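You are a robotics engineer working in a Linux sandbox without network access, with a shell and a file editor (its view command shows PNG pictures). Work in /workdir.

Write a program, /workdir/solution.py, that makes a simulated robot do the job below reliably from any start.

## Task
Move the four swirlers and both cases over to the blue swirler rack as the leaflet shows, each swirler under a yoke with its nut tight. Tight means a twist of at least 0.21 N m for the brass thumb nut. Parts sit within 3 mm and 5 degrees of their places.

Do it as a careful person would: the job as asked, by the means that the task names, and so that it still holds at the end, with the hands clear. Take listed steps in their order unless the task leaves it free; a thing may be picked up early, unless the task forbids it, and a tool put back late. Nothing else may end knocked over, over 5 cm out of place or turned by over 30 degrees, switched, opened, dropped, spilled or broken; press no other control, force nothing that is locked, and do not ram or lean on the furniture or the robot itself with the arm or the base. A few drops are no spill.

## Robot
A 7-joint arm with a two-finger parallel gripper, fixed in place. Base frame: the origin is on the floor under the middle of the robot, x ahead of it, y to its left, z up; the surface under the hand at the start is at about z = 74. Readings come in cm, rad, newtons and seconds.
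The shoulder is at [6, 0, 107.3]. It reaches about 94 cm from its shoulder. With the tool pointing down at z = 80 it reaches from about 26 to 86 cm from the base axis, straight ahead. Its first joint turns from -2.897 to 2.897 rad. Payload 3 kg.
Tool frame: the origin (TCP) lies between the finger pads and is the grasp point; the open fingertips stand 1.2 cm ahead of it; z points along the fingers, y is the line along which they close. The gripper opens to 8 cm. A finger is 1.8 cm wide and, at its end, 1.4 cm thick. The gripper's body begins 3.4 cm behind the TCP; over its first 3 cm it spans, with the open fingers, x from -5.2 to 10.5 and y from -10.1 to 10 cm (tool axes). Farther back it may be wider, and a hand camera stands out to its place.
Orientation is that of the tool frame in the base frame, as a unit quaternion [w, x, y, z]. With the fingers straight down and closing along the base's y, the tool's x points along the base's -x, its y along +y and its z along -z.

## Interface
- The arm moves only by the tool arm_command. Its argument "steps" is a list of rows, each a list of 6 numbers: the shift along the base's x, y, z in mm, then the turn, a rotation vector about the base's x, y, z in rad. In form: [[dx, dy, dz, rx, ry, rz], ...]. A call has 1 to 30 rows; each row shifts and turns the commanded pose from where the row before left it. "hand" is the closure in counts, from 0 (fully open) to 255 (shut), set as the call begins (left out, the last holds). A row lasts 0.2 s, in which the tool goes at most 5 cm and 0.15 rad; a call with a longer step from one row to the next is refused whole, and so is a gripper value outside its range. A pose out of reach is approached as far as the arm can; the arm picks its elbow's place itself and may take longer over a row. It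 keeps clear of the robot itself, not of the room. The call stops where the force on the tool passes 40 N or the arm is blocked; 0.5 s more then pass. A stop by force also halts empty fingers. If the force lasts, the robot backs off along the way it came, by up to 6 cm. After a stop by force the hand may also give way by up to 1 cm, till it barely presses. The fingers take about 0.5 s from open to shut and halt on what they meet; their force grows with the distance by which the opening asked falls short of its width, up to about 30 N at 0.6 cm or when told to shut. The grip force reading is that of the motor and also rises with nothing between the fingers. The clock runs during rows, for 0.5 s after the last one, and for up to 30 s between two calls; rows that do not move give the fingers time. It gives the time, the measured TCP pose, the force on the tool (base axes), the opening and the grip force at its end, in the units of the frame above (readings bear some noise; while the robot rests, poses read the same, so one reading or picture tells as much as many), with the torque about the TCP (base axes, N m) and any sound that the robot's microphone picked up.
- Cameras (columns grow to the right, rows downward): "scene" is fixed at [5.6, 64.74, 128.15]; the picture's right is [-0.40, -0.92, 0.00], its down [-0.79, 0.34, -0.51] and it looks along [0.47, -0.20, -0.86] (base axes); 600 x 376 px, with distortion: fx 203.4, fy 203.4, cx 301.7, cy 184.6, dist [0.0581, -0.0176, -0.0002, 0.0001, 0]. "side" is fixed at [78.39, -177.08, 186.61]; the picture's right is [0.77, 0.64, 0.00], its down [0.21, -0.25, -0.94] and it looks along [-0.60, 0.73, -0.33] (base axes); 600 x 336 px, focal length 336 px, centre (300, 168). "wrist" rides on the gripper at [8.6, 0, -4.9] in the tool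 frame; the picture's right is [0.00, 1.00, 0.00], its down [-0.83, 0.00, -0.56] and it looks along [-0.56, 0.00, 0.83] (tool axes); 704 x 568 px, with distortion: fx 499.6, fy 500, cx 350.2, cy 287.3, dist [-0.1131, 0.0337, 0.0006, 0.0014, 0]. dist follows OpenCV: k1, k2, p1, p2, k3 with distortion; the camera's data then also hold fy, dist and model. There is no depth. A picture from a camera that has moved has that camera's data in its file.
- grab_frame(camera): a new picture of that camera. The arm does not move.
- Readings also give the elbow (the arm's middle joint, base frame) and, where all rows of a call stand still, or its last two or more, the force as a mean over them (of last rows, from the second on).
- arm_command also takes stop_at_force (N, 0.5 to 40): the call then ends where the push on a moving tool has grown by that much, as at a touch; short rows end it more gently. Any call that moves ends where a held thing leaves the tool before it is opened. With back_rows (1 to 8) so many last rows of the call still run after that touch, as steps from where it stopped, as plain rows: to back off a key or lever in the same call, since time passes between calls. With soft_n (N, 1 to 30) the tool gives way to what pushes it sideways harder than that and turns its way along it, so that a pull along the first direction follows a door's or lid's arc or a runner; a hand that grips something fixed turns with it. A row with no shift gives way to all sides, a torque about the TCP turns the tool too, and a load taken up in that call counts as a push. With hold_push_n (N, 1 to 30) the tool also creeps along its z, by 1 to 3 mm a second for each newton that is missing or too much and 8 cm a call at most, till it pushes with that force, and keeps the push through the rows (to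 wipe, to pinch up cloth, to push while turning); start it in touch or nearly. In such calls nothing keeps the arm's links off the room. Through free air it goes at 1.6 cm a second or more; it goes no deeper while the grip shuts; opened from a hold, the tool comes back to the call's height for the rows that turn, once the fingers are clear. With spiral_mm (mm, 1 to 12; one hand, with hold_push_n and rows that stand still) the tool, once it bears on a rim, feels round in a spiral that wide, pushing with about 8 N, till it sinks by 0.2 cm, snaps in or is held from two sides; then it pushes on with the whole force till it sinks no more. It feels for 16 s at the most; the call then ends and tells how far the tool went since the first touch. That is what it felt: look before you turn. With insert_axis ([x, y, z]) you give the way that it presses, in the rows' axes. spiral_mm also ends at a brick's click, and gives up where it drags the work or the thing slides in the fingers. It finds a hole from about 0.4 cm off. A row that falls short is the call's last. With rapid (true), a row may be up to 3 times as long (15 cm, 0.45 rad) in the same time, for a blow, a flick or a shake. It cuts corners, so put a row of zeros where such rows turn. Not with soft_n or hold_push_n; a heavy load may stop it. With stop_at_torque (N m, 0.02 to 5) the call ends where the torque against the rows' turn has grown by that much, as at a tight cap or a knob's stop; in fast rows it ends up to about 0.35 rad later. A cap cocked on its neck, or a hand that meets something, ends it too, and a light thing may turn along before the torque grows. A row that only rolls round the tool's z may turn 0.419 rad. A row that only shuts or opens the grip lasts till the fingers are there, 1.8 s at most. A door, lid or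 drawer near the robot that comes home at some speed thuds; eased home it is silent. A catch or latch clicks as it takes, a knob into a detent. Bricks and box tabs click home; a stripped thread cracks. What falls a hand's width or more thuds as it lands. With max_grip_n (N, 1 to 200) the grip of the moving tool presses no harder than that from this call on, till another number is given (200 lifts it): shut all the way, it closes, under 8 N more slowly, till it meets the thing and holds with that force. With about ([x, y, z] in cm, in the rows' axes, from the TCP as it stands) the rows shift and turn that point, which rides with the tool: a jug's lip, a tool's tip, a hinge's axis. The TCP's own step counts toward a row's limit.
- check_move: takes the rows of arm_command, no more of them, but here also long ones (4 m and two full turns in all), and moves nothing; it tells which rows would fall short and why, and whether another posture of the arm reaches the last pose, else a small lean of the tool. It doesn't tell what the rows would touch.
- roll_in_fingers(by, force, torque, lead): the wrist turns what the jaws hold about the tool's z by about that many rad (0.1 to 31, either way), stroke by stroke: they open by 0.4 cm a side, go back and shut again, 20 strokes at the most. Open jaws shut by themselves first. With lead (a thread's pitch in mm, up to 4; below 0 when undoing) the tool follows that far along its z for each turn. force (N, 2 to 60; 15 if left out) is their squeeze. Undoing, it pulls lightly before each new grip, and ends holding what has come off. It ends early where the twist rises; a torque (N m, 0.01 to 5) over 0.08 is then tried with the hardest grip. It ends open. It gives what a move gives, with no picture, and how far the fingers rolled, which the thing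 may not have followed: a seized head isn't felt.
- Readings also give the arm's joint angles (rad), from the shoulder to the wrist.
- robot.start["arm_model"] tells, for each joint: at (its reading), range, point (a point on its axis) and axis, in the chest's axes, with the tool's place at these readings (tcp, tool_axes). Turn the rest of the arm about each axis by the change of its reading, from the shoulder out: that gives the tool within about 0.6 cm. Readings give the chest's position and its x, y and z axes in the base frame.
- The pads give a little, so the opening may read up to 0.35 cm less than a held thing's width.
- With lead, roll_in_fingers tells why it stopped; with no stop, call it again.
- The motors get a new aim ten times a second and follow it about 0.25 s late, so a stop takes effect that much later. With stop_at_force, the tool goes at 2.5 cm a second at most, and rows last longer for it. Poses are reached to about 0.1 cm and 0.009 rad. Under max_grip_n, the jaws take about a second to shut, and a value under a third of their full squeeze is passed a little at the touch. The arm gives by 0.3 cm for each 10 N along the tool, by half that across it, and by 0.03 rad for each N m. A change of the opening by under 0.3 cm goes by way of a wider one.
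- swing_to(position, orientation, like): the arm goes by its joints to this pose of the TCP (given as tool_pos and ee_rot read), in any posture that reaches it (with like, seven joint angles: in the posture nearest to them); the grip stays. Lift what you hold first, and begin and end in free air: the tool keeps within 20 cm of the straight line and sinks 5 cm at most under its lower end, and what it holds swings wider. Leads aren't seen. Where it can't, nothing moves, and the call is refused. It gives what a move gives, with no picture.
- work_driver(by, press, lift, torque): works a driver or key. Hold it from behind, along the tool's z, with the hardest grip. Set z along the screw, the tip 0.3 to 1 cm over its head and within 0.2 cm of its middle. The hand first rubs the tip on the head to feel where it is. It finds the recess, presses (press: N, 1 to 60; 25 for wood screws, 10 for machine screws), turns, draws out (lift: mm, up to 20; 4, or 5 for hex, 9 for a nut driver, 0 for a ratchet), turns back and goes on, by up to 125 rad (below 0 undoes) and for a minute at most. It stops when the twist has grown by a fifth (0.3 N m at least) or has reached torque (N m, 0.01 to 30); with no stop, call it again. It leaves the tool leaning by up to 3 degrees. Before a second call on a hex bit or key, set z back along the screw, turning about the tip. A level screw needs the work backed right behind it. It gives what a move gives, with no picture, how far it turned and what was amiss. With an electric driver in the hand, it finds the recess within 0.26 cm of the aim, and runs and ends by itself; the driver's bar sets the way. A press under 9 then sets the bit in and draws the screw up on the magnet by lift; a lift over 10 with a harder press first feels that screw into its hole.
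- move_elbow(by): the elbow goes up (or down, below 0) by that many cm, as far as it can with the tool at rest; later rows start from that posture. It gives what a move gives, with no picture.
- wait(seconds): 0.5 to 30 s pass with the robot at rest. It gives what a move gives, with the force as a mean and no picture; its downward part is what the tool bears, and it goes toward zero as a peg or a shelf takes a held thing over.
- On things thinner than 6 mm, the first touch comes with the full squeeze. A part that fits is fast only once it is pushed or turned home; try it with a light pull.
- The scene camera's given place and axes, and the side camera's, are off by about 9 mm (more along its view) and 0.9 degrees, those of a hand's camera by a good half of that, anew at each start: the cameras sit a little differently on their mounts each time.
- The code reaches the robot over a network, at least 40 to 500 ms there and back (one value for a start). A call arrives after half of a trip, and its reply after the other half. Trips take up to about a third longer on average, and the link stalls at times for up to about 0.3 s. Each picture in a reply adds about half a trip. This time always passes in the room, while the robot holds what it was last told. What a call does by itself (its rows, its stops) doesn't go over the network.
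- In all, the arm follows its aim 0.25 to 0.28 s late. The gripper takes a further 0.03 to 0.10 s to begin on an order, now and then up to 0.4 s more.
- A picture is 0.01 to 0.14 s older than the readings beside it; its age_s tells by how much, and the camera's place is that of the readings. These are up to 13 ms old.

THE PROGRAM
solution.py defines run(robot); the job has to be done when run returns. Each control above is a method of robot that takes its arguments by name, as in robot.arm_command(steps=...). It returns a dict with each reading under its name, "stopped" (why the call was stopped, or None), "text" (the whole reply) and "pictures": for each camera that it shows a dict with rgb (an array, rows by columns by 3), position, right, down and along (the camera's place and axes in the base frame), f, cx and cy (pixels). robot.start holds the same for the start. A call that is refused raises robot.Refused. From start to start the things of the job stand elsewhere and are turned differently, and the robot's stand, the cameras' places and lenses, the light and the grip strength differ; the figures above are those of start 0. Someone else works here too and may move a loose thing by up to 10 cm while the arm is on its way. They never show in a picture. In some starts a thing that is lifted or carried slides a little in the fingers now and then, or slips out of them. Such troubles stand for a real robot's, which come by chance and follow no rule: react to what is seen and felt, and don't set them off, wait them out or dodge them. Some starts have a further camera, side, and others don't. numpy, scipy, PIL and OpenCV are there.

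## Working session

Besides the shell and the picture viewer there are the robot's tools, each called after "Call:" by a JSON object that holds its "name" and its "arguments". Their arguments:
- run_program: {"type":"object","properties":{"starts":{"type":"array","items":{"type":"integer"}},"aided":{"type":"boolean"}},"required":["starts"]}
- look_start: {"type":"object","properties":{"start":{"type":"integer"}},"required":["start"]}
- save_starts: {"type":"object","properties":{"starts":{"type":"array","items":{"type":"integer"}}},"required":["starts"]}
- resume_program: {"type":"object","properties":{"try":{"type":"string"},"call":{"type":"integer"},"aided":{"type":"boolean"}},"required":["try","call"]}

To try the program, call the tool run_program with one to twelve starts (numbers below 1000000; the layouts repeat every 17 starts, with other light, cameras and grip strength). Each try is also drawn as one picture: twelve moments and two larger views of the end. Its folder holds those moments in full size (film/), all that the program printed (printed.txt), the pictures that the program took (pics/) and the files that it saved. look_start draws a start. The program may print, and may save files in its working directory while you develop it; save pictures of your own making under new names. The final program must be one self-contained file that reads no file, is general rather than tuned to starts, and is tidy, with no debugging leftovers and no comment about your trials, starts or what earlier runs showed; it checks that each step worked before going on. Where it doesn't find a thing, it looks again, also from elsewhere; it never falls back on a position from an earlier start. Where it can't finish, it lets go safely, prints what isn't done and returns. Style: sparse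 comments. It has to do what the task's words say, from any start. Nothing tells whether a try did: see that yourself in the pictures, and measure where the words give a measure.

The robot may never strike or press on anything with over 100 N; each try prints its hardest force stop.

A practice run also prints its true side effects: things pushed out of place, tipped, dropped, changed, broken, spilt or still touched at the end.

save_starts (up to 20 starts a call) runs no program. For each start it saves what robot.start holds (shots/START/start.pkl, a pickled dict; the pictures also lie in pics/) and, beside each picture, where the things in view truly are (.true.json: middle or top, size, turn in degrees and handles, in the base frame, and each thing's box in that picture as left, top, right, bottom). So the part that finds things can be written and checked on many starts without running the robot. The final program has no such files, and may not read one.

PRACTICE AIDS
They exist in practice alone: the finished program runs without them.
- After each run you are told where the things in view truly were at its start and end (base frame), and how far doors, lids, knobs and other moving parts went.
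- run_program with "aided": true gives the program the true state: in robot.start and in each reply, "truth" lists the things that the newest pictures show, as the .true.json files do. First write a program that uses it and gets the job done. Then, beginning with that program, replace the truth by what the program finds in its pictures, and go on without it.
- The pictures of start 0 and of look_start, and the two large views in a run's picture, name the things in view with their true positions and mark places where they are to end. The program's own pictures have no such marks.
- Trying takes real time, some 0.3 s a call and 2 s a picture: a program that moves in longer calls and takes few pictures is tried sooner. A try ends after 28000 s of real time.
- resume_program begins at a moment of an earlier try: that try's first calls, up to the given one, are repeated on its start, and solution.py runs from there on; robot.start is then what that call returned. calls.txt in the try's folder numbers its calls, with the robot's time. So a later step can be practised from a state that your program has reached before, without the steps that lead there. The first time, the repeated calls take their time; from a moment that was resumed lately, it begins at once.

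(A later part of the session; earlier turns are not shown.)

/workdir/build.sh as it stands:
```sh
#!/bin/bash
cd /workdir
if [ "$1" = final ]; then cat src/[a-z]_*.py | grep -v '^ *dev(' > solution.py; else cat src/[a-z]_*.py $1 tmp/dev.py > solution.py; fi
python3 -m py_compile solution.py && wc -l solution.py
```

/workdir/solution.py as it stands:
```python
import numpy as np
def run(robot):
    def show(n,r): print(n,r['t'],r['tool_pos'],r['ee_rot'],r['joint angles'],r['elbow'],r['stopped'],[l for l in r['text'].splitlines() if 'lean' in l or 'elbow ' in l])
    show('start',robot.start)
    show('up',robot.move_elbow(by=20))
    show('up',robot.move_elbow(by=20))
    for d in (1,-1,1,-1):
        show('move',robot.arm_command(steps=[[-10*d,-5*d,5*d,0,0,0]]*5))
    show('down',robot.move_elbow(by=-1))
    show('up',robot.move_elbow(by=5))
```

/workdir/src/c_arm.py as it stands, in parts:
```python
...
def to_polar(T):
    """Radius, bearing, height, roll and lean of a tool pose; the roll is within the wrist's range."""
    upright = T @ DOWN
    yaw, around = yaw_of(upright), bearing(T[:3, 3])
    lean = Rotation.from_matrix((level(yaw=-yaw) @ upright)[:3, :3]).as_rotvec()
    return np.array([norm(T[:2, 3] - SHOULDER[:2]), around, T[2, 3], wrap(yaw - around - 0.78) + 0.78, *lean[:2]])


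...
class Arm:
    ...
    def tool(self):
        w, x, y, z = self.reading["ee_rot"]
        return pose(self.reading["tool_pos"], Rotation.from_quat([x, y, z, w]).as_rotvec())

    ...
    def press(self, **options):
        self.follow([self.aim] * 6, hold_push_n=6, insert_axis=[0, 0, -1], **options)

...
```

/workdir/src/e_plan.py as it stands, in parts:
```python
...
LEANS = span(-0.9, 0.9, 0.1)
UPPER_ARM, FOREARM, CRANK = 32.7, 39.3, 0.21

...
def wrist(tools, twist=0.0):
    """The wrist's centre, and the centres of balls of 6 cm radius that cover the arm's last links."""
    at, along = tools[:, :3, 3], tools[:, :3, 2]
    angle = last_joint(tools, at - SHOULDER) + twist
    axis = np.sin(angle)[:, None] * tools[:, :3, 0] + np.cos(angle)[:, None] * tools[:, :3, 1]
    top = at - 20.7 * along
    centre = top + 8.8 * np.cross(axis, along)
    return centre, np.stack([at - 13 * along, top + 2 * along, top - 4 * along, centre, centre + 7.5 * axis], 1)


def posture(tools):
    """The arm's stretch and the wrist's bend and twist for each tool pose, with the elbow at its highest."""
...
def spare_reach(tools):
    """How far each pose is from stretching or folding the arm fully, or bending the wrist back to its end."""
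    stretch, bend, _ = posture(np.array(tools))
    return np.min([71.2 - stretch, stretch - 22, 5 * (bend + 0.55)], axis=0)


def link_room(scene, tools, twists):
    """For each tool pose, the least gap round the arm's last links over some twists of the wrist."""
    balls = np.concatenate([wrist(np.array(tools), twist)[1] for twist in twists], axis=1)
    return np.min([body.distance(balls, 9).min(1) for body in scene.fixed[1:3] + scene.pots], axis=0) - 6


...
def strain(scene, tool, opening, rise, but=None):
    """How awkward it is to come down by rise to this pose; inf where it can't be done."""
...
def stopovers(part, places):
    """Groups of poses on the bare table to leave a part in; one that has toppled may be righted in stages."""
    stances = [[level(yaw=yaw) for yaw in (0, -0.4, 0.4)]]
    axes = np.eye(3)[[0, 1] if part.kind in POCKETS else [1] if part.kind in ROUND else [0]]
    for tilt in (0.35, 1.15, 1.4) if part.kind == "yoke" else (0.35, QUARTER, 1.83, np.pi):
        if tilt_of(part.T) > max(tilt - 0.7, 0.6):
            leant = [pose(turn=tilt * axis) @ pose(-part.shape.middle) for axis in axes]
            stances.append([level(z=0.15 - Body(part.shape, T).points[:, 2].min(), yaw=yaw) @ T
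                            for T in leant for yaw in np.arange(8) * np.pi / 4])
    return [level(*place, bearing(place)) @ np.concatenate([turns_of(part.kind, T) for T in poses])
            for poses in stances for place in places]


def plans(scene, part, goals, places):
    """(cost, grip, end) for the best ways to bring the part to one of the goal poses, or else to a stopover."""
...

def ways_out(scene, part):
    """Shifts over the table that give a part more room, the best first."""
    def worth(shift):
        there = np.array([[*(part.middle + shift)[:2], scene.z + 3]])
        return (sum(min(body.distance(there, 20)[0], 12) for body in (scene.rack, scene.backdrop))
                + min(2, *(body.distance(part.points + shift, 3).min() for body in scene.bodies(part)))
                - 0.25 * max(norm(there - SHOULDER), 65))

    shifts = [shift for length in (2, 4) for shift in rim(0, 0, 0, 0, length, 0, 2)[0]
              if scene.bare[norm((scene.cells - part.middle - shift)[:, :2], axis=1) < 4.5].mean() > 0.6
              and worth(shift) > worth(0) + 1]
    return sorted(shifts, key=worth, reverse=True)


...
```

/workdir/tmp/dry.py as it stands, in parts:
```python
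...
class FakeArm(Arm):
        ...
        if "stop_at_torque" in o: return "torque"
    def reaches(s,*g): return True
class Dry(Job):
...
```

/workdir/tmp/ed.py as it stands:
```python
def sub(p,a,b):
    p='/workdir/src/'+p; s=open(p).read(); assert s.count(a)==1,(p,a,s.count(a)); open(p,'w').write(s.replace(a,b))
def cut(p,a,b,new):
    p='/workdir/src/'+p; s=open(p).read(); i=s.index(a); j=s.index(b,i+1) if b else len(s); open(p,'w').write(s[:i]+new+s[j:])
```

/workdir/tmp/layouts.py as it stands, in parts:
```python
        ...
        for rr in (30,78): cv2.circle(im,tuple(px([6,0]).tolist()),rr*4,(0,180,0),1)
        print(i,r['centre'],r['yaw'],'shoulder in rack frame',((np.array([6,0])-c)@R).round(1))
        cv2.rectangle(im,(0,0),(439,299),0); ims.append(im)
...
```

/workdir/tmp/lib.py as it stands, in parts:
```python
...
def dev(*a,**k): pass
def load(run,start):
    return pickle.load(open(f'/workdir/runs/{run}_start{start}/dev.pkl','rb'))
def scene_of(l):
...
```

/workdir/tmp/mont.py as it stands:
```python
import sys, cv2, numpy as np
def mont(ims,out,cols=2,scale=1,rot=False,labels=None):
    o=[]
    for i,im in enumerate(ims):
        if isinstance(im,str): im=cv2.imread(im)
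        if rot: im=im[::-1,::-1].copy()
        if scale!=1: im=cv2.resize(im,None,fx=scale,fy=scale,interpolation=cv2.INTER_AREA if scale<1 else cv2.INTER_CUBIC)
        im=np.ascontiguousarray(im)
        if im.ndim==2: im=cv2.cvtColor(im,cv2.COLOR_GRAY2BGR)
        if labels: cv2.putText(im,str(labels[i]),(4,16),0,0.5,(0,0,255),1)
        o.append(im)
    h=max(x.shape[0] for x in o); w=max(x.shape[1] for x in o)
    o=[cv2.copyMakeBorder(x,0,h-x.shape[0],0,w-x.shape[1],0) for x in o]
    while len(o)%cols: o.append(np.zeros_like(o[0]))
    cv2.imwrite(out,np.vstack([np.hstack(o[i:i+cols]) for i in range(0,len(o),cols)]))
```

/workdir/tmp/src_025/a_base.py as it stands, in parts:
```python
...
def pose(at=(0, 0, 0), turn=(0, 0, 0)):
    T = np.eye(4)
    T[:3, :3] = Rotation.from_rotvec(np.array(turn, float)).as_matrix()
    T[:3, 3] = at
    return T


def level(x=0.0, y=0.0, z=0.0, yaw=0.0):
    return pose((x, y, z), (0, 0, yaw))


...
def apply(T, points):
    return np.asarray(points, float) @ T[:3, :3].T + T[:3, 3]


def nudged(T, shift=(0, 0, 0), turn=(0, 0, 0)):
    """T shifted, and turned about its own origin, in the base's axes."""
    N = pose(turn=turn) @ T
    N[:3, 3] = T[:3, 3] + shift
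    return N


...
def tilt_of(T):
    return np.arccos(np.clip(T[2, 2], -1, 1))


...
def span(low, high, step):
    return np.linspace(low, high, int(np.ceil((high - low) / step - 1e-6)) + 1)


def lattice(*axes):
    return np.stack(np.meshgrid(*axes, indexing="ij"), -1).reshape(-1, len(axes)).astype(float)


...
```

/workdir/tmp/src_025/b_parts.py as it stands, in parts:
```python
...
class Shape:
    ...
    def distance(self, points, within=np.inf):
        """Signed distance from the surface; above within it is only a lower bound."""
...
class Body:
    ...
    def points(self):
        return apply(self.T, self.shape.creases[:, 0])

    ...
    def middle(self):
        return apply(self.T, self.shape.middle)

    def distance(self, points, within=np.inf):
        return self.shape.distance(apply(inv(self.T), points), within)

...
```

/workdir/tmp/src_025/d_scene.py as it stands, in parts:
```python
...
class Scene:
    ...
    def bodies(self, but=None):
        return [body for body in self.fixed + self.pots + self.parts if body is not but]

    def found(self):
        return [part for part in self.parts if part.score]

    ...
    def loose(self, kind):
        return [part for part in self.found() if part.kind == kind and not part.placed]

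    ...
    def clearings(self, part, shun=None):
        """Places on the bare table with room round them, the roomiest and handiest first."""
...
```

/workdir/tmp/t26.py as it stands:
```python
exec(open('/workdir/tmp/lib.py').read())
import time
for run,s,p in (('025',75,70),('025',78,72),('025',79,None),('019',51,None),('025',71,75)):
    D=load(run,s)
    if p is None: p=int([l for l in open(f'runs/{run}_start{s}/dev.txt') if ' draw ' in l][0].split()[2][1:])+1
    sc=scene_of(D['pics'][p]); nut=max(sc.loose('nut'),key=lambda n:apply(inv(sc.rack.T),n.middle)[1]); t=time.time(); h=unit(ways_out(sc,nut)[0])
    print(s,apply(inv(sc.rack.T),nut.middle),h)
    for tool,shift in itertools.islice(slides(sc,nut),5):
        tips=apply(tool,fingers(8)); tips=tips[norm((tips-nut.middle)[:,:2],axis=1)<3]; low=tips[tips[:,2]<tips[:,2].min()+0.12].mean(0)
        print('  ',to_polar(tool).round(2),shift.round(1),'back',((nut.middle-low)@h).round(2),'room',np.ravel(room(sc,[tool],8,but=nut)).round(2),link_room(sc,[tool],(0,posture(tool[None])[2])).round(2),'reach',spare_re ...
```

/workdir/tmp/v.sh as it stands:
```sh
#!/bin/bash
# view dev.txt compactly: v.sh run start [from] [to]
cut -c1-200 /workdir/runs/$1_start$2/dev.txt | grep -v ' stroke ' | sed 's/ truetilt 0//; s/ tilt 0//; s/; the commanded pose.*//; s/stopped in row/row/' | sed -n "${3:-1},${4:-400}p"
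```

```bash
cd /workdir && cat > tmp/t27.py <<'E'
exec(open('/workdir/tmp/lib.py').read())
rows=[]
for f in sorted(glob.glob('runs/*/dev.pkl')):
    r=f.split('/')[1]
    if r[:3] not in sys.argv[1:]: continue
    D=pickle.load(open(f,'rb')); ls=[p for p in D['pics'] if p.get('state')]
    if not ls: continue
    sc=scene_of(ls[-1]); mine=[]; hit=0
    for c,(n,k,o) in enumerate(D['calls'],1):
        if 'joint angles' not in o or 'stop_at_torque' in k or k.get('hand')==140 or n=='grab_frame': continue
        a=Arm.__new__(Arm); a.reading=o; B=wrist(a.tool[None],a.twist)[1][0]; le=[k[-5:] for k in o if 'leant' in k]
        g=sc.leaflet.distance(B)-6; w=(sc.backdrop.distance(B)-6).min(); row=(min(g.min(),w),r,c,g.round(1),round(w,1),round(a.twist,2),posture(a.tool[None])[2].round(2),le)
        if le: print('HIT',*row[1:]); break
        mine.append(row)
    m=min(mine,key=lambda r:r[0])
    if m[0]<1.3: print(*m[1:])
E
export OMP_NUM_THREADS=1 OPENBLAS_NUM_THREADS=1; python3 tmp/t27.py 015 017 018 019 025
```

```text
015_start1 631 [3.4 4.1 5.2 5.7 1.1] 6.0 -0.18 [-0.04] []
015_start11 491 [ 3.   3.   3.7  3.4 -0.8] 3.8 -0.21 [-0.06] []
015_start3 460 [ 2.4  2.4  3.6  3.4 -0. ] 3.4 -0.08 [-0.09] []
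015_start7 448 [0.4 2.2 5.  9.9 8.4] 5.6 0.19 [0.1] []
017_start15 341 [ 7.6  8.7 10.8  2.9 -1.2] 4.3 -0.71 [-0.46] []
017_start8 303 [ 0.7  0.8  3.8  9.4 11.8] 2.2 0.1 [-0.] []
018_start29 354 [ 8.1  8.2  8.8  5.9 -1. ] 6.7 -0.32 [-0.] []
018_start32 444 [ 7.7  8.7 10.8  5.7  0.2] 5.2 -0.24 [-0.46] []
019_start61 609 [2.1 1.6 3.4 3.8 0.3] 6.4 -0.1 [0.15] []
019_start63 501 [ 8.2  8.2  8.8  6.6 -0.2] 6.5 -0.23 [-0.] []
019_start65 611 [ 3.7  6.   8.9  5.2 -0.6] 6.7 -0.43 [-0.3] []
019_start66 458 [ 7.9  9.  11.1  3.8 -1. ] 5.4 -0.59 [-0.46] []
025_start69 669 [ 3.2  3.8  5.   4.5 -0.4] 6.0 -0.34 [-0.04] []
HIT 025_start71 515 [ 2.3  2.4  3.7  2.2 -1.4] 3.5 -0.31 [-0.09] [' 26 N']
025_start71 513 [ 2.1  2.4  3.9  2.6 -1. ] 3.5 -0.31 [-0.08] []
025_start75 494 [0.6 2.3 5.2 9.9 8.3] 5.6 0.16 [0.1] []
HIT 025_start78 506 [ 5.1  5.2  6.9  3.3 -1.7] 6.6 -0.58 [0.1] [' 21 N']
025_start79 496 [3.4 2.9 4.2 4.5 0.5] 3.5 0.01 [-0.09] []
025_start80 512 [ 8.   8.   8.6  6.4 -0.4] 6.6 -0.24 [0.] []
025_start83 534 [ 7.9  9.  11.2  3.5 -0.9] 5.0 -0.64 [-0.46] []
```

```bash
cd /workdir && cat > tmp/e1.py <<'E'
exec(open('/workdir/tmp/ed.py').read())
sub('e_plan.py','balls of 6 cm radius that cover','balls of radius LINK that cover')
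sub('e_plan.py','''    return centre, np.stack([at - 13 * along, top + 2 * along, top - 4 * along, centre, centre + 7.5 * axis], 1)
''','''    balls = [top + z * along for z in (7.7, 2, -4)] + [centre + y * axis for y in (0, 4, 7.5)] + [(top + centre) / 2]
    return centre, np.stack(balls, 1)
''')
sub('e_plan.py','axis=0) - 6\n','axis=0) - LINK\n')
sub('e_plan.py','UPPER_ARM, FOREARM, CRANK = 32.7, 39.3, 0.21','UPPER_ARM, FOREARM, CRANK, LINK = 32.7, 39.3, 0.21, 5.6')
E
python3 tmp/e1.py; export OMP_NUM_THREADS=1 OPENBLAS_NUM_THREADS=1; python3 tmp/t26.py | awk '/^[0-9]/{n=0} n++<4'; sed -i "s/    def reaches(s,\*g): return True/    def reaches(s,*g): return True\n    twist=property(lambda s:posture(s.aim[None])[2][0])/" tmp/dry.py; timeout 500 python3 tmp/dry.py 3 10 11 12 7 0 15 5; ./build.sh
```

```text
75 [28.083 17.708  0.8  ] [ 0.383 -0.924  0.   ]
   [82.95  0.48 76.66  2.13 -0.08  0.3 ] [ 1.5 -3.7  0. ] back 0.4 room [3.   0.59] [0.59] reach [0.22] 2.2s
   [83.85  0.46 76.66  2.41 -0.08  0.3 ] [-0. -4.  0.] back 0.2 room [3.   0.74] [2.29] reach [0.16] 2.3s
   [88.06  0.45 77.13  3.47 -0.    0.7 ] [ 1.5 -3.7  0. ] back 0.0 room [3.   0.42] [4.27] reach [0.02] 2.3s
78 [27.795 23.96   0.8  ] [-0. -1.  0.]
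   [72.92  0.4  77.09 -0.14  0.   -0.4 ] [-0. -4.  0.] back 0.4 room [2.63 1.24] [1.24] reach [3.54] 8.1s
   [71.81  0.4  76.66  2.73 -0.08  0.3 ] [-0. -4.  0.] back 0.4 room [3.   1.13] [1.41] reach [4.09] 8.1s
   [72.91  0.4  76.71 -0.15  0.08 -0.4 ] [-0. -4.  0.] back 0.4 room [2.94 1.  ] [1.] reach [3.43] 8.1s
79 [24.117 25.482  0.8  ] [ 0.383 -0.924  0.   ]
   [75.73  0.66 76.71 -0.15  0.08 -0.4 ] [ 0.8 -1.8  0. ] back 0.2 room [0.21 1.35] [1.35] reach [3.79] 7.1s
   [75.93  0.66 76.67 -0.15  0.08 -0.3 ] [ 0.8 -1.8  0. ] back 0.4 room [0.2  0.53] [0.53] reach [4.61] 7.1s
   [75.54  0.66 76.74 -0.15  0.08 -0.5 ] [ 1.8 -0.8  0. ] back -0.0 room [0.3  1.05] [1.31] reach [3.] 7.2s
51 [28.678 25.879  0.8  ] [-0.383 -0.924  0.   ]
   [78.96  0.47 76.76  3.16 -0.09  0.7 ] [-1.5 -3.7  0. ] back 0.0 room [2.47 0.46] [1.04] reach [2.05] 5.9s
71 [28.174 23.151  0.8  ] [-0. -1.  0.]
   [79.37  0.55 76.98 -0.29 -0.   -0.2 ] [-0. -4.  0.] back 0.48 room [1.85 1.39] [1.52] reach [3.38] 5.5s
   [79.19  0.55 76.49 -0.3   0.08 -0.1 ] [-0. -4.  0.] back 0.2 room [1.81 1.14] [1.14] reach [2.26] 5.5s
   [79.24  0.55 77.03 -0.29 -0.   -0.3 ] [-0. -4.  0.] back 0.4 room [1.64 0.93] [2.42] reach [4.96] 5.5s
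layout 3 48s rows 2163
  swirler [-30.  14.] cost 1.11 [-1.06  0.   -0.4 ] w 2.6
  yoke [ 24. -13.] cost 2.86 [-1.44  0.   -0.1 ] w 1.26
    way None 4.4s 40,19,24 34,23,7 28,23,4
  nut [28. 23.] cost 2.74 [-0.11  0.07 -0.2 ] w 2.8
layout 10 54s rows 2142
  nut [27. 24.] cost inf None w None
  draw 0.08 [72.81  0.4  77.08 -0.14  0.   -0.4 ] [-0. -4.  0.]
  nut [30. 21.] cost 1.41 [ 1.07  0.14 -0.4 ] w 2.8
layout 11 71s rows 2205
  yoke [  6. -13.] cost 2.81 [ 1.22 -0.07 -0.1 ] w 3.8
  nut [24. 25.] cost inf None w None
  draw 2.12 [75.98  0.66 76.67 -0.15  0.08 -0.3 ] [ 0.77 -1.85  0.  ]
    way None 6.5s 34,21,27 34,25,10 28,25,7
  nut [26. 25.] cost inf None w None
  draw 1.26 [74.36  0.64 76.61 -0.39  0.08 -0.2 ] [ 1.53 -3.7   0.  ]
  nut [29. 23.] cost 1.62 [-0.38  0.14 -0.2 ] w 2.8
  target case [32. 11.] cost 1.13 [ 1.74 -0.   -0.  ] w 7
layout 12 42s rows 2170
  swirler [-28.  22.] cost 3.56 [1.92 0.   0.9 ] w 2.6
  yoke [ -7. -11.] cost 4.24 [ 1.65 -0.    0.6 ] w 3.8
  draw 0.01 [41.16  1.25 76.22  0.06 -0.   -0.  ] [-2.83 -2.83  0.  ]
  yoke [ -7. -15.] cost 1.00 [ 1.61 -0.    0.4 ] w 3.8
layout 7 36s rows 2159
  nut [28. 18.] cost inf None w None
  draw 2.2 [82.98  0.48 76.65  2.13 -0.08  0.3 ] [ 1.53 -3.7   0.  ]
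  nut [32. 16.] cost inf None w None
  draw 0.4 [82.81  0.43 77.1   2.19  0.    0.5 ] [-1.53 -3.7   0.  ]
  nut [33. 13.] cost 1.53 [ 2.24 -0.    0.5 ] w 2.8
  pin case [40.  7.] cost 1.20 [ 0.4 -0.  -0.4] w 4.4
layout 0 55s rows 2195
  yoke [ -1. -14.] cost 1.20 [1.85 0.   0.4 ] w 3.8
  nut [29. 26.] cost inf None w None
  draw 3.02 [78.96  0.47 76.75  3.16 -0.09  0.7 ] [-1.53 -3.7   0.  ]
  nut [30. 22.] cost 1.97 [ 0.69  0.14 -0.4 ] w 2.8
  target case [29.  9.] cost 1.12 [ 1.74 -0.   -0.  ] w 7
layout 15 53s rows 2059
  nut [25.  8.] cost 1.13 [-1.4  0.   0.1] w 2.8
  nut [34. 23.] cost 1.98 [ 0.92  0.07 -0.4 ] w 2.8
    way nut 11.0s 34,23,4 34,19,7 23,5,4 17,5,10 -10,5,10
  target case [32.  7.] cost 1.11 [ 1.68  0.   -0.  ] w 7
layout 5 48s rows 2058
  yoke [ -3. -12.] cost 2.83 [ 1.57 -0.07  0.2 ] w 3.8
    way nut 4.2s 40,13,4 23,-9,9 17,-9,4 -3,-9,10 -3,5,10 -3,5,9
  nut [27. 21.] cost 1.55 [-0.13  0.07 -0.1 ] w 2.8
    way nut 4.0s 27,21,4 33,21,4 34,14,4 27,-4,11 23,-9,4 -10,-9,5 -10,-9,11 -10,5,11 -10,5,10
1803 solution.py
```

```bash
cd /workdir && cat > tmp/t28.py <<'E'
exec(open('/workdir/tmp/lib.py').read())
for run,s in (('019',51),('025',75)):
    D=load(run,s); p=int([l for l in open(f'runs/{run}_start{s}/dev.txt') if ' draw ' in l][0].split()[2][1:])+1
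    sc=scene_of(D['pics'][p]); nut=max(sc.loose('nut'),key=lambda n:apply(inv(sc.rack.T),n.middle)[1]); top=np.array([*nut.middle[:2],nut.points[:,2].max()]); rows=[]
    print('pots',[apply(inv(sc.rack.T),b.middle).round(1) for b in sc.pots],[(b.kind,apply(inv(sc.rack.T),b.middle).round(1)) for b in sc.parts if not b.placed],'shoulder',apply(inv(sc.rack.T),SHOULDER))
    for yaw, lean, tip, side in lattice(np.arange(48) * np.pi / 24, span(-0.8, 0.8, 0.1), (-1, 1), (0, 0.08)):
        edge = level(-np.clip(6 * lean, -0.9, 0.9), 4.7 * tip, 1.2)
        T = level(*top, yaw) @ pose(turn=(side * tip, 0, 0)) @ pose(turn=(0, lean, 0)) @ DOWN @ inv(edge)
        if spare_reach([T])[0]<-0.3 or not -1.9<to_polar(T)[3]<3.5: continue
        H=apply(T,HAND); g=[b.distance(H,3).min() for b in sc.bodies(nut)]; l=[link_room(sc,[T],[t])[0] for t in (0,posture(T[None])[2])]
        rows.append((-min(min(g),*l),*to_polar(T)[3:],tip,min(g),np.argmin(g),*l,posture(T[None])[2][0],spare_reach([T])[0]))
    print(np.array(sorted(rows)[:14])[:,1:].round(2))
E
export OMP_NUM_THREADS=1 OPENBLAS_NUM_THREADS=1; python3 tmp/t28.py
```

```text
pots [array([-52.1,  21.8,   5.2])] [('pin case', array([36.4, -6.5,  1.9])), ('target case', array([29.4,  8.8,  1.9])), ('nut', array([28.7, 25.9,  0.8]))] shoulder [  9.2   -50.622  33.261]
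[[ 0.57  0.   -0.8   1.    1.36  2.    2.29  3.35 -0.85  2.54]
 [ 0.53  0.09 -0.8   1.    1.26  2.    3.12  3.43 -0.76  2.8 ]
 [ 0.41  0.09 -0.7   1.    1.58 14.    1.76  0.94 -0.75  3.  ]
 [ 3.29 -0.09  0.8  -1.    0.83  2.    0.94  4.16  0.75  1.55]
 [ 0.56  0.   -0.7   1.    0.84  2.    1.72  0.82 -0.69  3.21]
 [ 0.54  0.09 -0.7   1.    0.74  2.    2.56  2.06 -0.62  3.51]
 [ 3.03 -0.09  0.7  -1.    0.72  2.    1.23  1.44  0.04  1.9 ]
 [ 2.78 -0.08  0.5  -1.    0.67  2.    1.28  1.96  0.35  3.33]
 [ 0.41  0.09 -0.8   1.    0.59 14.    2.06  3.24 -0.95  2.28]
 [ 0.44  0.   -0.8   1.    0.59 14.    1.41  2.17 -1.06  2.1 ]
 [ 2.93 -0.    0.6  -1.    0.52  2.    1.24  1.48  0.76  2.72]
 [ 3.16 -0.09  0.8  -1.    0.48  2.    0.93  2.36  0.37  1.32]
 [ 3.16 -0.09  0.7  -1.    0.46  2.    1.04  3.38  0.46  2.05]
 [ 3.45 -0.    0.8  -1.    0.4   2.    0.9   4.98  0.91  1.75]]
pots [array([-52.4,  22. ,   5.2])] [('target case', array([28.6, -5.9,  1.9])), ('nut', array([28.1, 17.7,  0.8])), ('pin case', array([40.3,  7.1,  1.9]))] shoulder [  4.133 -65.64   33.273]
[[ 1.04  0.   -0.7  -1.    1.23  1.    3.56  3.88 -0.32  1.25]
 [ 2.27 -0.08  0.3  -1.    1.17  1.    1.73  1.73  0.09  0.3 ]
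 [ 1.04  0.   -0.8  -1.    1.16 17.    4.17  4.66 -0.37  1.51]
 [ 0.18  0.09 -0.6   1.    1.02  1.    3.89  4.85 -0.16 -0.2 ]
 [ 3.32 -0.09  0.6  -1.    1.02  1.    3.89  4.85 -0.16 -0.2 ]
 [ 2.14 -0.08  0.3  -1.    1.28  1.    0.96  0.96  0.1   0.27]
 [ 1.07 -0.09 -0.7  -1.    0.9   0.    4.    5.14 -0.38  2.13]
 [ 2.41 -0.08  0.3  -1.    0.8   1.    2.48  2.48  0.07  0.18]
 [ 1.04  0.   -0.6  -1.    0.77  1.    4.1   4.54 -0.26  0.87]
 [ 0.17  0.09 -0.7   1.    0.69  2.    3.47  3.54 -0.32  0.55]
 [ 3.32 -0.09  0.7  -1.    0.69  2.    3.47  3.54 -0.32  0.55]
 [ 1.07 -0.09 -0.8  -1.    0.67  0.    3.92  3.87 -0.43  2.3 ]
 [ 0.3   0.09 -0.8   1.    0.62  2.    4.31  4.52 -0.45  0.25]
 [ 3.44 -0.09  0.8  -1.    0.62  2.    4.31  4.52 -0.45  0.25]]
```

```bash
cd /workdir && cat > tmp/e1.py <<'E'
exec(open('/workdir/tmp/ed.py').read())
cut('e_plan.py','''    for yaw, lean, tip, side in lattice(''','''def ways_out(''','''    for lean, side in sorted(lattice(LEANS[1:-1], (0, 0.08)), key=lambda slant: abs(slant) @ (1.5, 5)):
        least = 1.5 * abs(lean) + 5 * side
        if sum(cost < least for cost, _ in found) >= 10:
            break
        for yaw, tip in lattice(np.arange(48) * np.pi / 24, (-1, 1)):
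            edge = level(-np.clip(6 * lean, -0.9, 0.9), 4.7 * tip, 1.2)
            centred = level(*top, yaw) @ pose(turn=(side * tip, 0, 0)) @ pose(turn=(0, lean, 0)) @ DOWN @ inv(edge)
            for i, back in enumerate(backs):
                tool = nudged(centred, -back * heading)
                cost = least + i + strain(scene, tool, 8, 1.5, part)
                if cost < np.inf:
                    found.append((cost, tool))
                    break
    return [tool for _, tool in sorted(found, key=lambda press: press[0])]


''')
E
python3 tmp/e1.py; export OMP_NUM_THREADS=1 OPENBLAS_NUM_THREADS=1; python3 tmp/t26.py | awk '/^[0-9]/{n=0} n++<4'; ./build.sh;  tmp/v.sh 025 74 1 3000 | grep 'plan.*nut\|locate\|TROUBLE' | cut -c1-150 | head -50
```

```text
75 [28.083 17.708  0.8  ] [ 0.383 -0.924  0.   ]
   [83.38  0.47 76.66  2.27 -0.08  0.3 ] [ 1.5 -3.7  0. ] back 0.4 room [3.   0.87] [1.35] reach [0.25] 6.4s
   [82.95  0.48 76.66  2.13 -0.08  0.3 ] [ 1.5 -3.7  0. ] back 0.4 room [3.   0.59] [0.59] reach [0.22] 6.4s
   [87.5   0.46 76.74  3.31 -0.09  0.7 ] [ 0.8 -1.8  0. ] back 0.4 room [2.76 0.53] [3.63] reach [0.54] 6.5s
78 [27.795 23.96   0.8  ] [-0. -1.  0.]
   [72.92  0.4  77.09 -0.14  0.   -0.4 ] [-0. -4.  0.] back 0.4 room [2.63 1.24] [1.24] reach [3.54] 20.0s
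   [73.54  0.4  77.09 -0.01  0.   -0.4 ] [-0. -4.  0.] back 0.4 room [2.7  1.02] [1.02] reach [3.59] 20.0s
   [72.29  0.4  76.71  2.86 -0.08  0.4 ] [-0. -4.  0.] back 0.4 room [2.89 1.39] [1.75] reach [3.37] 20.1s
79 [24.117 25.482  0.8  ] [ 0.383 -0.924  0.   ]
   [75.73  0.66 76.71 -0.15  0.08 -0.4 ] [ 0.8 -1.8  0. ] back 0.2 room [0.21 1.35] [1.35] reach [3.79] 17.0s
   [75.93  0.66 76.67 -0.15  0.08 -0.3 ] [ 0.8 -1.8  0. ] back 0.4 room [0.2  0.53] [0.53] reach [4.61] 17.1s
   [75.3   0.66 76.67 -0.28  0.08 -0.3 ] [-0. -4.  0.] back 0.4 room [0.19 0.37] [0.73] reach [4.51] 17.1s
51 [28.678 25.879  0.8  ] [-0.383 -0.924  0.   ]
   [78.64  0.48 76.76  3.03 -0.09  0.7 ] [-1.5 -3.7  0. ] back 0.4 room [2.08 0.69] [0.93] reach [1.95] 12.9s
   [79.74  0.48 76.74  3.29 -0.09  0.8 ] [-1.5 -3.7  0. ] back 0.4 room [2.26 0.56] [0.63] reach [1.59] 12.9s
   [77.54  0.48 76.74  2.78 -0.08  0.5 ] [-1.5 -3.7  0. ] back 0.2 room [2.13 0.49] [1.13] reach [3.35] 13.0s
71 [28.174 23.151  0.8  ] [-0. -1.  0.]
   [79.37  0.55 76.98 -0.29 -0.   -0.2 ] [-0. -4.  0.] back 0.48 room [1.85 1.39] [1.52] reach [3.38] 7.8s
   [78.77  0.56 76.98 -0.42  0.   -0.2 ] [-0. -4.  0.] back 0.44 room [0.71 1.37] [1.82] reach [3.81] 7.8s
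   [79.99  0.55 76.98 -0.16  0.   -0.2 ] [-0. -4.  0.] back 0.51 room [2.97 1.19] [1.19] reach [2.87] 7.9s
1807 solution.py
291s c212 p54 plan 0.02 [39.60 0.53 75.44 -0.00 0.00 -0.00] 2.80 | nut [14.07 -17.22 0.80]
439s c308 p60 plan 0.10 [54.86 0.38 75.44 -0.90 0.00 -0.00] 2.80 | nut [25.77 -5.07 0.80]
595s c405 p66 plan 0.11 [61.72 0.19 75.44 -0.72 -0.00 -0.00] 2.80 | nut [38.48 -4.18 0.80]
611s c416 p69 TROUBLE a part slipped out of the fingers
620s c425 p72 locate 3 0.88 | nut [38.81 -0.57 0.81] tilt 179 err [0.05 -0.06 0.05] truetilt 180
620s c426 p72 plan 8.15 [65.08 0.22 75.76 -0.01 0.02 0.50] 2.80 | nut [38.81 -0.57 0.81] tilt 179
669s c452 p79 locate 3 0.88 | nut [36.08 -15.94 0.80] tilt 178 err [0.04 -0.08 0.04] truetilt 180
669s c453 p79 plan 8.15 [50.95 0.11 75.71 0.20 0.02 0.40] 2.80 | nut [36.08 -15.94 0.80] tilt 178
721s c479 p86 locate 3 0.89 | nut [36.02 -16.74 0.78] tilt 178
721s c480 p86 plan 8.14 [50.29 0.10 75.69 0.14 0.02 0.40] 2.80 | nut [36.02 -16.74 0.78] tilt 178
775s c506 p93 locate 3 0.87 | nut [35.95 -16.83 0.78] tilt 178 err [0.02 -0.02 0.03] truetilt 180
775s c507 p93 plan 8.14 [50.18 0.10 75.67 0.23 0.01 0.40] 2.80 | nut [35.95 -16.83 0.78] tilt 178
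832s c533 p100 locate 3 0.86 | nut [36.07 -17.07 0.86] tilt 178
832s c534 p100 plan 7.82 [49.94 0.10 75.81 1.54 -0.02 0.80] 2.80 | nut [36.07 -17.07 0.86] tilt 178
900s c563 p107 locate 3 0.78 | nut [35.72 -17.37 1.39] tilt 90 err [-0.02 -0.04 0.03] truetilt 90
900s c564 p107 plan 5.22 [49.95 0.10 75.76 0.78 0.00 0.50] 2.80 | nut [35.72 -17.37 1.39] tilt 90
943s c590 p114 locate 3 0.80 | nut [37.16 -17.12 1.43] tilt 90 err [-0.03 -0.08 0.07] truetilt 90
943s c591 p114 plan 5.22 [51.06 0.08 75.80 0.79 -0.00 0.50] 2.80 | nut [37.16 -17.12 1.43] tilt 90
990s c617 p121 locate 3 0.81 | nut [37.53 -16.99 1.42] tilt 90 err [0.02 -0.06 0.06] truetilt 90
990s c618 p121 plan 4.63 [51.46 0.08 76.03 0.81 0.08 0.80] 2.80 | nut [37.53 -16.99 1.42] tilt 90
1038s c644 p128 locate 3 0.90 | nut [37.07 -17.11 0.80] err [0.01 -0.01 0.04]
1038s c645 p128 plan 0.02 [50.55 0.08 75.44 0.06 0.00 -0.00] 2.80 | nut [37.07 -17.11 0.80]
1056s c656 p131 TROUBLE a part slipped out of the fingers
1065s c665 p134 locate 3 0.90 | nut [-2.26 -9.66 0.80] err [0.05 -0.06 0.04]
1065s c666 p134 plan 0.63 [46.15 0.92 75.65 -0.01 -0.00 -0.30] 2.80 | nut [-2.26 -9.66 0.80]
1230s c763 p140 plan 0.06 [65.92 0.38 75.44 0.40 0.00 -0.00] 2.80 | nut [29.82 5.18 0.80]
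```

```bash
cd /workdir && cat > tmp/t29.py <<'E'
exec(open('/workdir/tmp/lib.py').read())
import time
D=load('025',74)
for p in (73,80,101,108,115,122):
    sc=scene_of(D['pics'][p]); nut=max(sc.loose('nut'),key=lambda n:tilt_of(n.T)); t=time.time()
    P=plans(sc,nut,[],sc.clearings(nut)); print(p,apply(inv(sc.rack.T),nut.middle).round(1),round(tilt_of(nut.T),2),f'{time.time()-t:.0f}s',[round(norm(c[:2]-SHOULDER[:2])) for c in sc.clearings(nut)])
    for c,g,e in P[:3]: print('   ',round(c,2),to_polar(nut.T@g.tool)[[0,2,3,4,5]].round(2),'->',to_polar(e@inv(g.held))[[0,2,3,4,5]].round(2),round(tilt_of(e),2),apply(g.held,nut.shape.middle).round(2))
E
export OMP_NUM_THREADS=1 OPENBLAS_NUM_THREADS=1; python3 tmp/t29.py
```

```text
73 [38.8 -0.6  0.8] 3.12 13s [51, 46, 43, 55, 55, 42]
    8.15 [65.08 75.76 -0.01  0.02  0.5 ] -> [50.97 75.9   0.39 -0.    0.52] 3.14 [-0.31 -0.02  0.87]
    8.15 [65.05 75.73 -0.01  0.02  0.4 ] -> [50.95 75.87  0.39 -0.    0.42] 3.14 [-0.23 -0.02  0.86]
    8.15 [65.02 75.69 -0.02  0.02  0.3 ] -> [50.92 75.83  0.39  0.    0.32] 3.14 [-0.16 -0.02  0.83]
80 [ 36.1 -15.9   0.8] 3.11 17s [50, 47, 46, 43, 55, 55]
    8.15 [50.95 75.71  0.2   0.02  0.4 ] -> [50.2  75.86  0.26  0.    0.43] 3.14 [-0.22 -0.02  0.85]
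    8.15 [50.92 75.67  0.2   0.02  0.3 ] -> [50.17 75.82  0.26  0.    0.33] 3.14 [-0.15 -0.01  0.82]
    8.15 [50.89 75.61  0.2   0.02  0.2 ] -> [50.14 75.76  0.26 -0.    0.23] 3.14 [-0.09 -0.01  0.77]
101 [ 36.1 -17.1   0.9] 3.11 18s [50, 47, 46, 43, 55, 55]
    7.82 [49.94 75.81  1.54 -0.02  0.8 ] -> [49.49 76.17  0.8  -0.   -0.49] 1.83 [-0.5   0.02  0.8 ]
    8.04 [50.13 75.77  0.51  0.01  0.8 ] -> [50.1  76.17 -1.52 -0.13 -0.48] 1.83 [-0.47 -0.01  0.77]
    8.11 [49.97 75.62 -0.02  0.02  0.1 ] -> [50.1  75.71 -0.    0.    0.12] 3.14 [-0.04 -0.02  0.72]
108 [ 35.7 -17.4   1.4] 1.57 7s [51, 47, 46, 43, 55, 55]
    5.22 [49.95 75.76  0.78  0.    0.5 ] -> [51.15 75.88  0.78 -0.    0.5 ] 1.57 [ 0.41 -0.    0.6 ]
    5.22 [49.93 75.73  0.78  0.    0.4 ] -> [51.13 75.85  0.78 -0.    0.4 ] 1.57 [ 0.45 -0.    0.52]
    5.22 [49.91 75.72  0.78  0.    0.3 ] -> [51.11 75.83 -0.78 -0.    0.3 ] 1.57 [0.48 0.   0.45]
115 [ 37.2 -17.1   1.4] 1.57 9s [51, 47, 46, 43, 55, 55]
    5.22 [51.06 75.8   0.79 -0.    0.5 ] -> [51.15 75.88  0.78 -0.    0.5 ] 1.57 [ 0.41 -0.    0.6 ]
    5.22 [51.04 75.78  0.79 -0.    0.4 ] -> [51.14 75.85  0.78  0.    0.4 ] 1.57 [0.45 0.   0.52]
    5.22 [51.02 75.76  0.79 -0.    0.3 ] -> [51.12 75.83  0.78 -0.    0.3 ] 1.57 [0.48 0.   0.45]
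122 [ 37.5 -17.    1.4] 1.57 9s [51, 47, 46, 43, 55, 55]
    4.63 [51.46 76.03  0.81  0.08  0.8 ] -> [50.45 76.07  0.35  0.14 -0.44] 0.35 [0.09 0.   0.91]
    4.73 [51.45 75.79  0.78  0.    0.8 ] -> [50.65 76.    0.79 -0.   -0.42] 0.35 [0.26 0.   0.74]
    4.74 [51.47 76.26  0.84  0.16  0.79] -> [50.25 76.14  0.35  0.14 -0.44] 0.35 [-0.07  0.    1.07]
```

```bash
cd /workdir && cat > tmp/e1.py <<'E'
exec(open('/workdir/tmp/ed.py').read())
sub('e_plan.py','(0.35, QUARTER, 1.83, np.pi)','(0.35, 0.52, QUARTER, 1.83, 1.92, np.pi)')
E
python3 tmp/e1.py; export OMP_NUM_THREADS=1 OPENBLAS_NUM_THREADS=1; python3 tmp/t29.py | awk '/^[0-9]/{n=0} n++<2' &
cat > tmp/t30.py <<'E'
exec(open('/workdir/tmp/lib.py').read())
import time
D=load('025',74); rng=np.random.default_rng(1)
for kind,tilt in [('nut',np.pi)]*5+[('nut',QUARTER)]*6+[('nut',0.72)]*2+[('swirler',1.57)]*4+[('swirler',1.89)]*4:
    sc=scene_of(D['pics'][80]); nut=max(sc.loose('nut'),key=lambda n:tilt_of(n.T)); at=nut.middle+rng.normal(size=3)*0.7; nut.kind=kind; nut.shape=SHAPES[kind]
    nut.T=level(*at,y:=rng.uniform(0,6.3))@pose(turn=(0,tilt+rng.normal()*0.015,0))@pose(-nut.shape.middle); nut.T[2,3]+=sc.z-nut.points[:,2].min()+rng.normal()*0.04; t=time.time()
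    P=plans(sc,nut,[],sc.clearings(nut))
    for c,g,e in P[:1]: print(kind,round(tilt,2),round(y,1),f'{time.time()-t:.0f}s',round(c,2),to_polar(nut.T@g.tool)[[2,3,4,5]].round(2),'->',to_polar(e@inv(g.held))[[2,3,4,5]].round(2),round(tilt_of(e),2))
E
python3 tmp/t30.py > tmp/o30.txt; wait; cat tmp/o30.txt
```

```text
73 [38.8 -0.6  0.8] 3.12 15s [51, 46, 43, 55, 55, 42]
    7.32 [65.01 75.76  2.34 -0.03 -0.4 ] -> [51.39 76.16 -0.77  0.    0.82] 1.92 [0.25 0.02 0.88]
80 [ 36.1 -15.9   0.8] 3.11 16s [50, 47, 46, 43, 55, 55]
    7.03 [50.84 75.78  1.49 -0.03  0.7 ] -> [49.51 76.27  0.8  -0.   -0.5 ] 1.92 [-0.45  0.03  0.84]
101 [ 36.1 -17.1   0.9] 3.11 18s [50, 47, 46, 43, 55, 55]
    7.04 [49.94 75.83  1.54 -0.02  0.7 ] -> [49.51 76.26  0.8   0.   -0.5 ] 1.92 [-0.45  0.02  0.84]
108 [ 35.7 -17.4   1.4] 1.57 6s [51, 47, 46, 43, 55, 55]
    4.19 [49.97 75.78  0.78  0.    0.6 ] -> [50.72 76.04  0.78 -0.   -0.45] 0.52 [ 0.36 -0.    0.66]
115 [ 37.2 -17.1   1.4] 1.57 7s [51, 47, 46, 43, 55, 55]
    4.25 [51.08 75.82  0.79 -0.    0.6 ] -> [50.72 76.04  0.78  0.   -0.45] 0.52 [ 0.36 -0.    0.66]
122 [ 37.5 -17.    1.4] 1.57 7s [51, 47, 46, 43, 55, 55]
    4.03 [51.42 75.81  0.78  0.    0.6 ] -> [50.72 76.04  0.78 -0.   -0.45] 0.52 [0.36 0.   0.66]
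nut 3.14 6.0 12s 7.21 [75.76  1.15  0.01 -0.4 ] -> [76.15 -0.77  0.    0.82] 1.92
nut 3.14 0.2 12s 7.2 [75.72  0.85  0.   -0.4 ] -> [76.14 -0.77  0.    0.82] 1.92
nut 3.14 2.9 13s 7.23 [75.69  0.4  -0.   -0.4 ] -> [76.14 -0.77 -0.    0.82] 1.92
nut 3.14 1.8 12s 7.1 [75.83 -0.69 -0.01  0.7 ] -> [76.25  0.8  -0.   -0.51] 1.92
nut 3.14 1.7 17s 7.17 [75.72  0.88 -0.   -0.4 ] -> [76.15 -0.77  0.    0.82] 1.92
nut 1.57 3.9 2s 4.04 [75.71  0.64  0.   -0.3 ] -> [75.94 -0.79 -0.    0.76] 0.52
nut 1.57 4.0 1s 3.95 [75.67  0.82 -0.   -0.3 ] -> [75.94 -0.79 -0.    0.73] 0.52
nut 1.57 3.2 2s 3.92 [75.66 -0.02  0.   -0.3 ] -> [75.94 -0.79  0.    0.75] 0.52
nut 1.57 1.2 5s 5.18 [75.68  1.08 -0.    0.1 ] -> [75.85 -0.    0.    0.09] 1.57
nut 1.57 5.5 8s 3.95 [75.73 -0.84  0.    0.6 ] -> [76.03  0.78  0.   -0.43] 0.52
nut 1.57 5.3 5s 3.99 [75.72 -1.12 -0.    0.6 ] -> [76.04  0.78  0.   -0.45] 0.52
nut 0.72 0.9 2s 3.06 [75.83  0.83 -0.    0.2 ] -> [75.98 -0.   -0.   -0.19] 0.35
nut 0.72 4.2 1s 2.64 [76.2   0.76  0.18 -0.4 ] -> [75.96  0.12  0.    0.3 ] 0.0
swirler 1.57 4.8 4s 3.43 [76.73 -1.5   0.    0.8 ] -> [79.16  1.17  0.   -0.75] 0.0
swirler 1.57 2.4 3s 3.69 [76.74 -0.92 -0.   -0.3 ] -> [79.8  -0.   -0.    0.93] 0.35
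swirler 1.57 1.7 4s 3.77 [76.61 -1.63  0.   -0.3 ] -> [79.8  -0.    0.    0.94] 0.35
swirler 1.57 4.1 2s 3.68 [76.82  0.9  -0.   -0.3 ] -> [79.8  -0.   -0.    0.91] 0.35
swirler 1.89 3.4 3s 4.12 [76.42  0.21  0.26 -0.39] -> [79.9   0.07 -0.08  0.97] 0.52
swirler 1.89 1.6 4s 4.27 [76.51 -1.62  0.26 -0.39] -> [79.89  0.07 -0.08  0.98] 0.52
swirler 1.89 4.2 2s 4.13 [76.01  0.97 -0.   -0.4 ] -> [79.81 -0.    0.    0.95] 0.52
swirler 1.89 2.8 3s 5.43 [75.92 -0.41  0.   -0.4 ] -> [76.89 -0.   -0.   -0.04] 1.57
```

```bash
cd /workdir && ./build.sh && python3 -c "import ast;ast.parse(open('solution.py').read())"
```

```text
1807 solution.py
```

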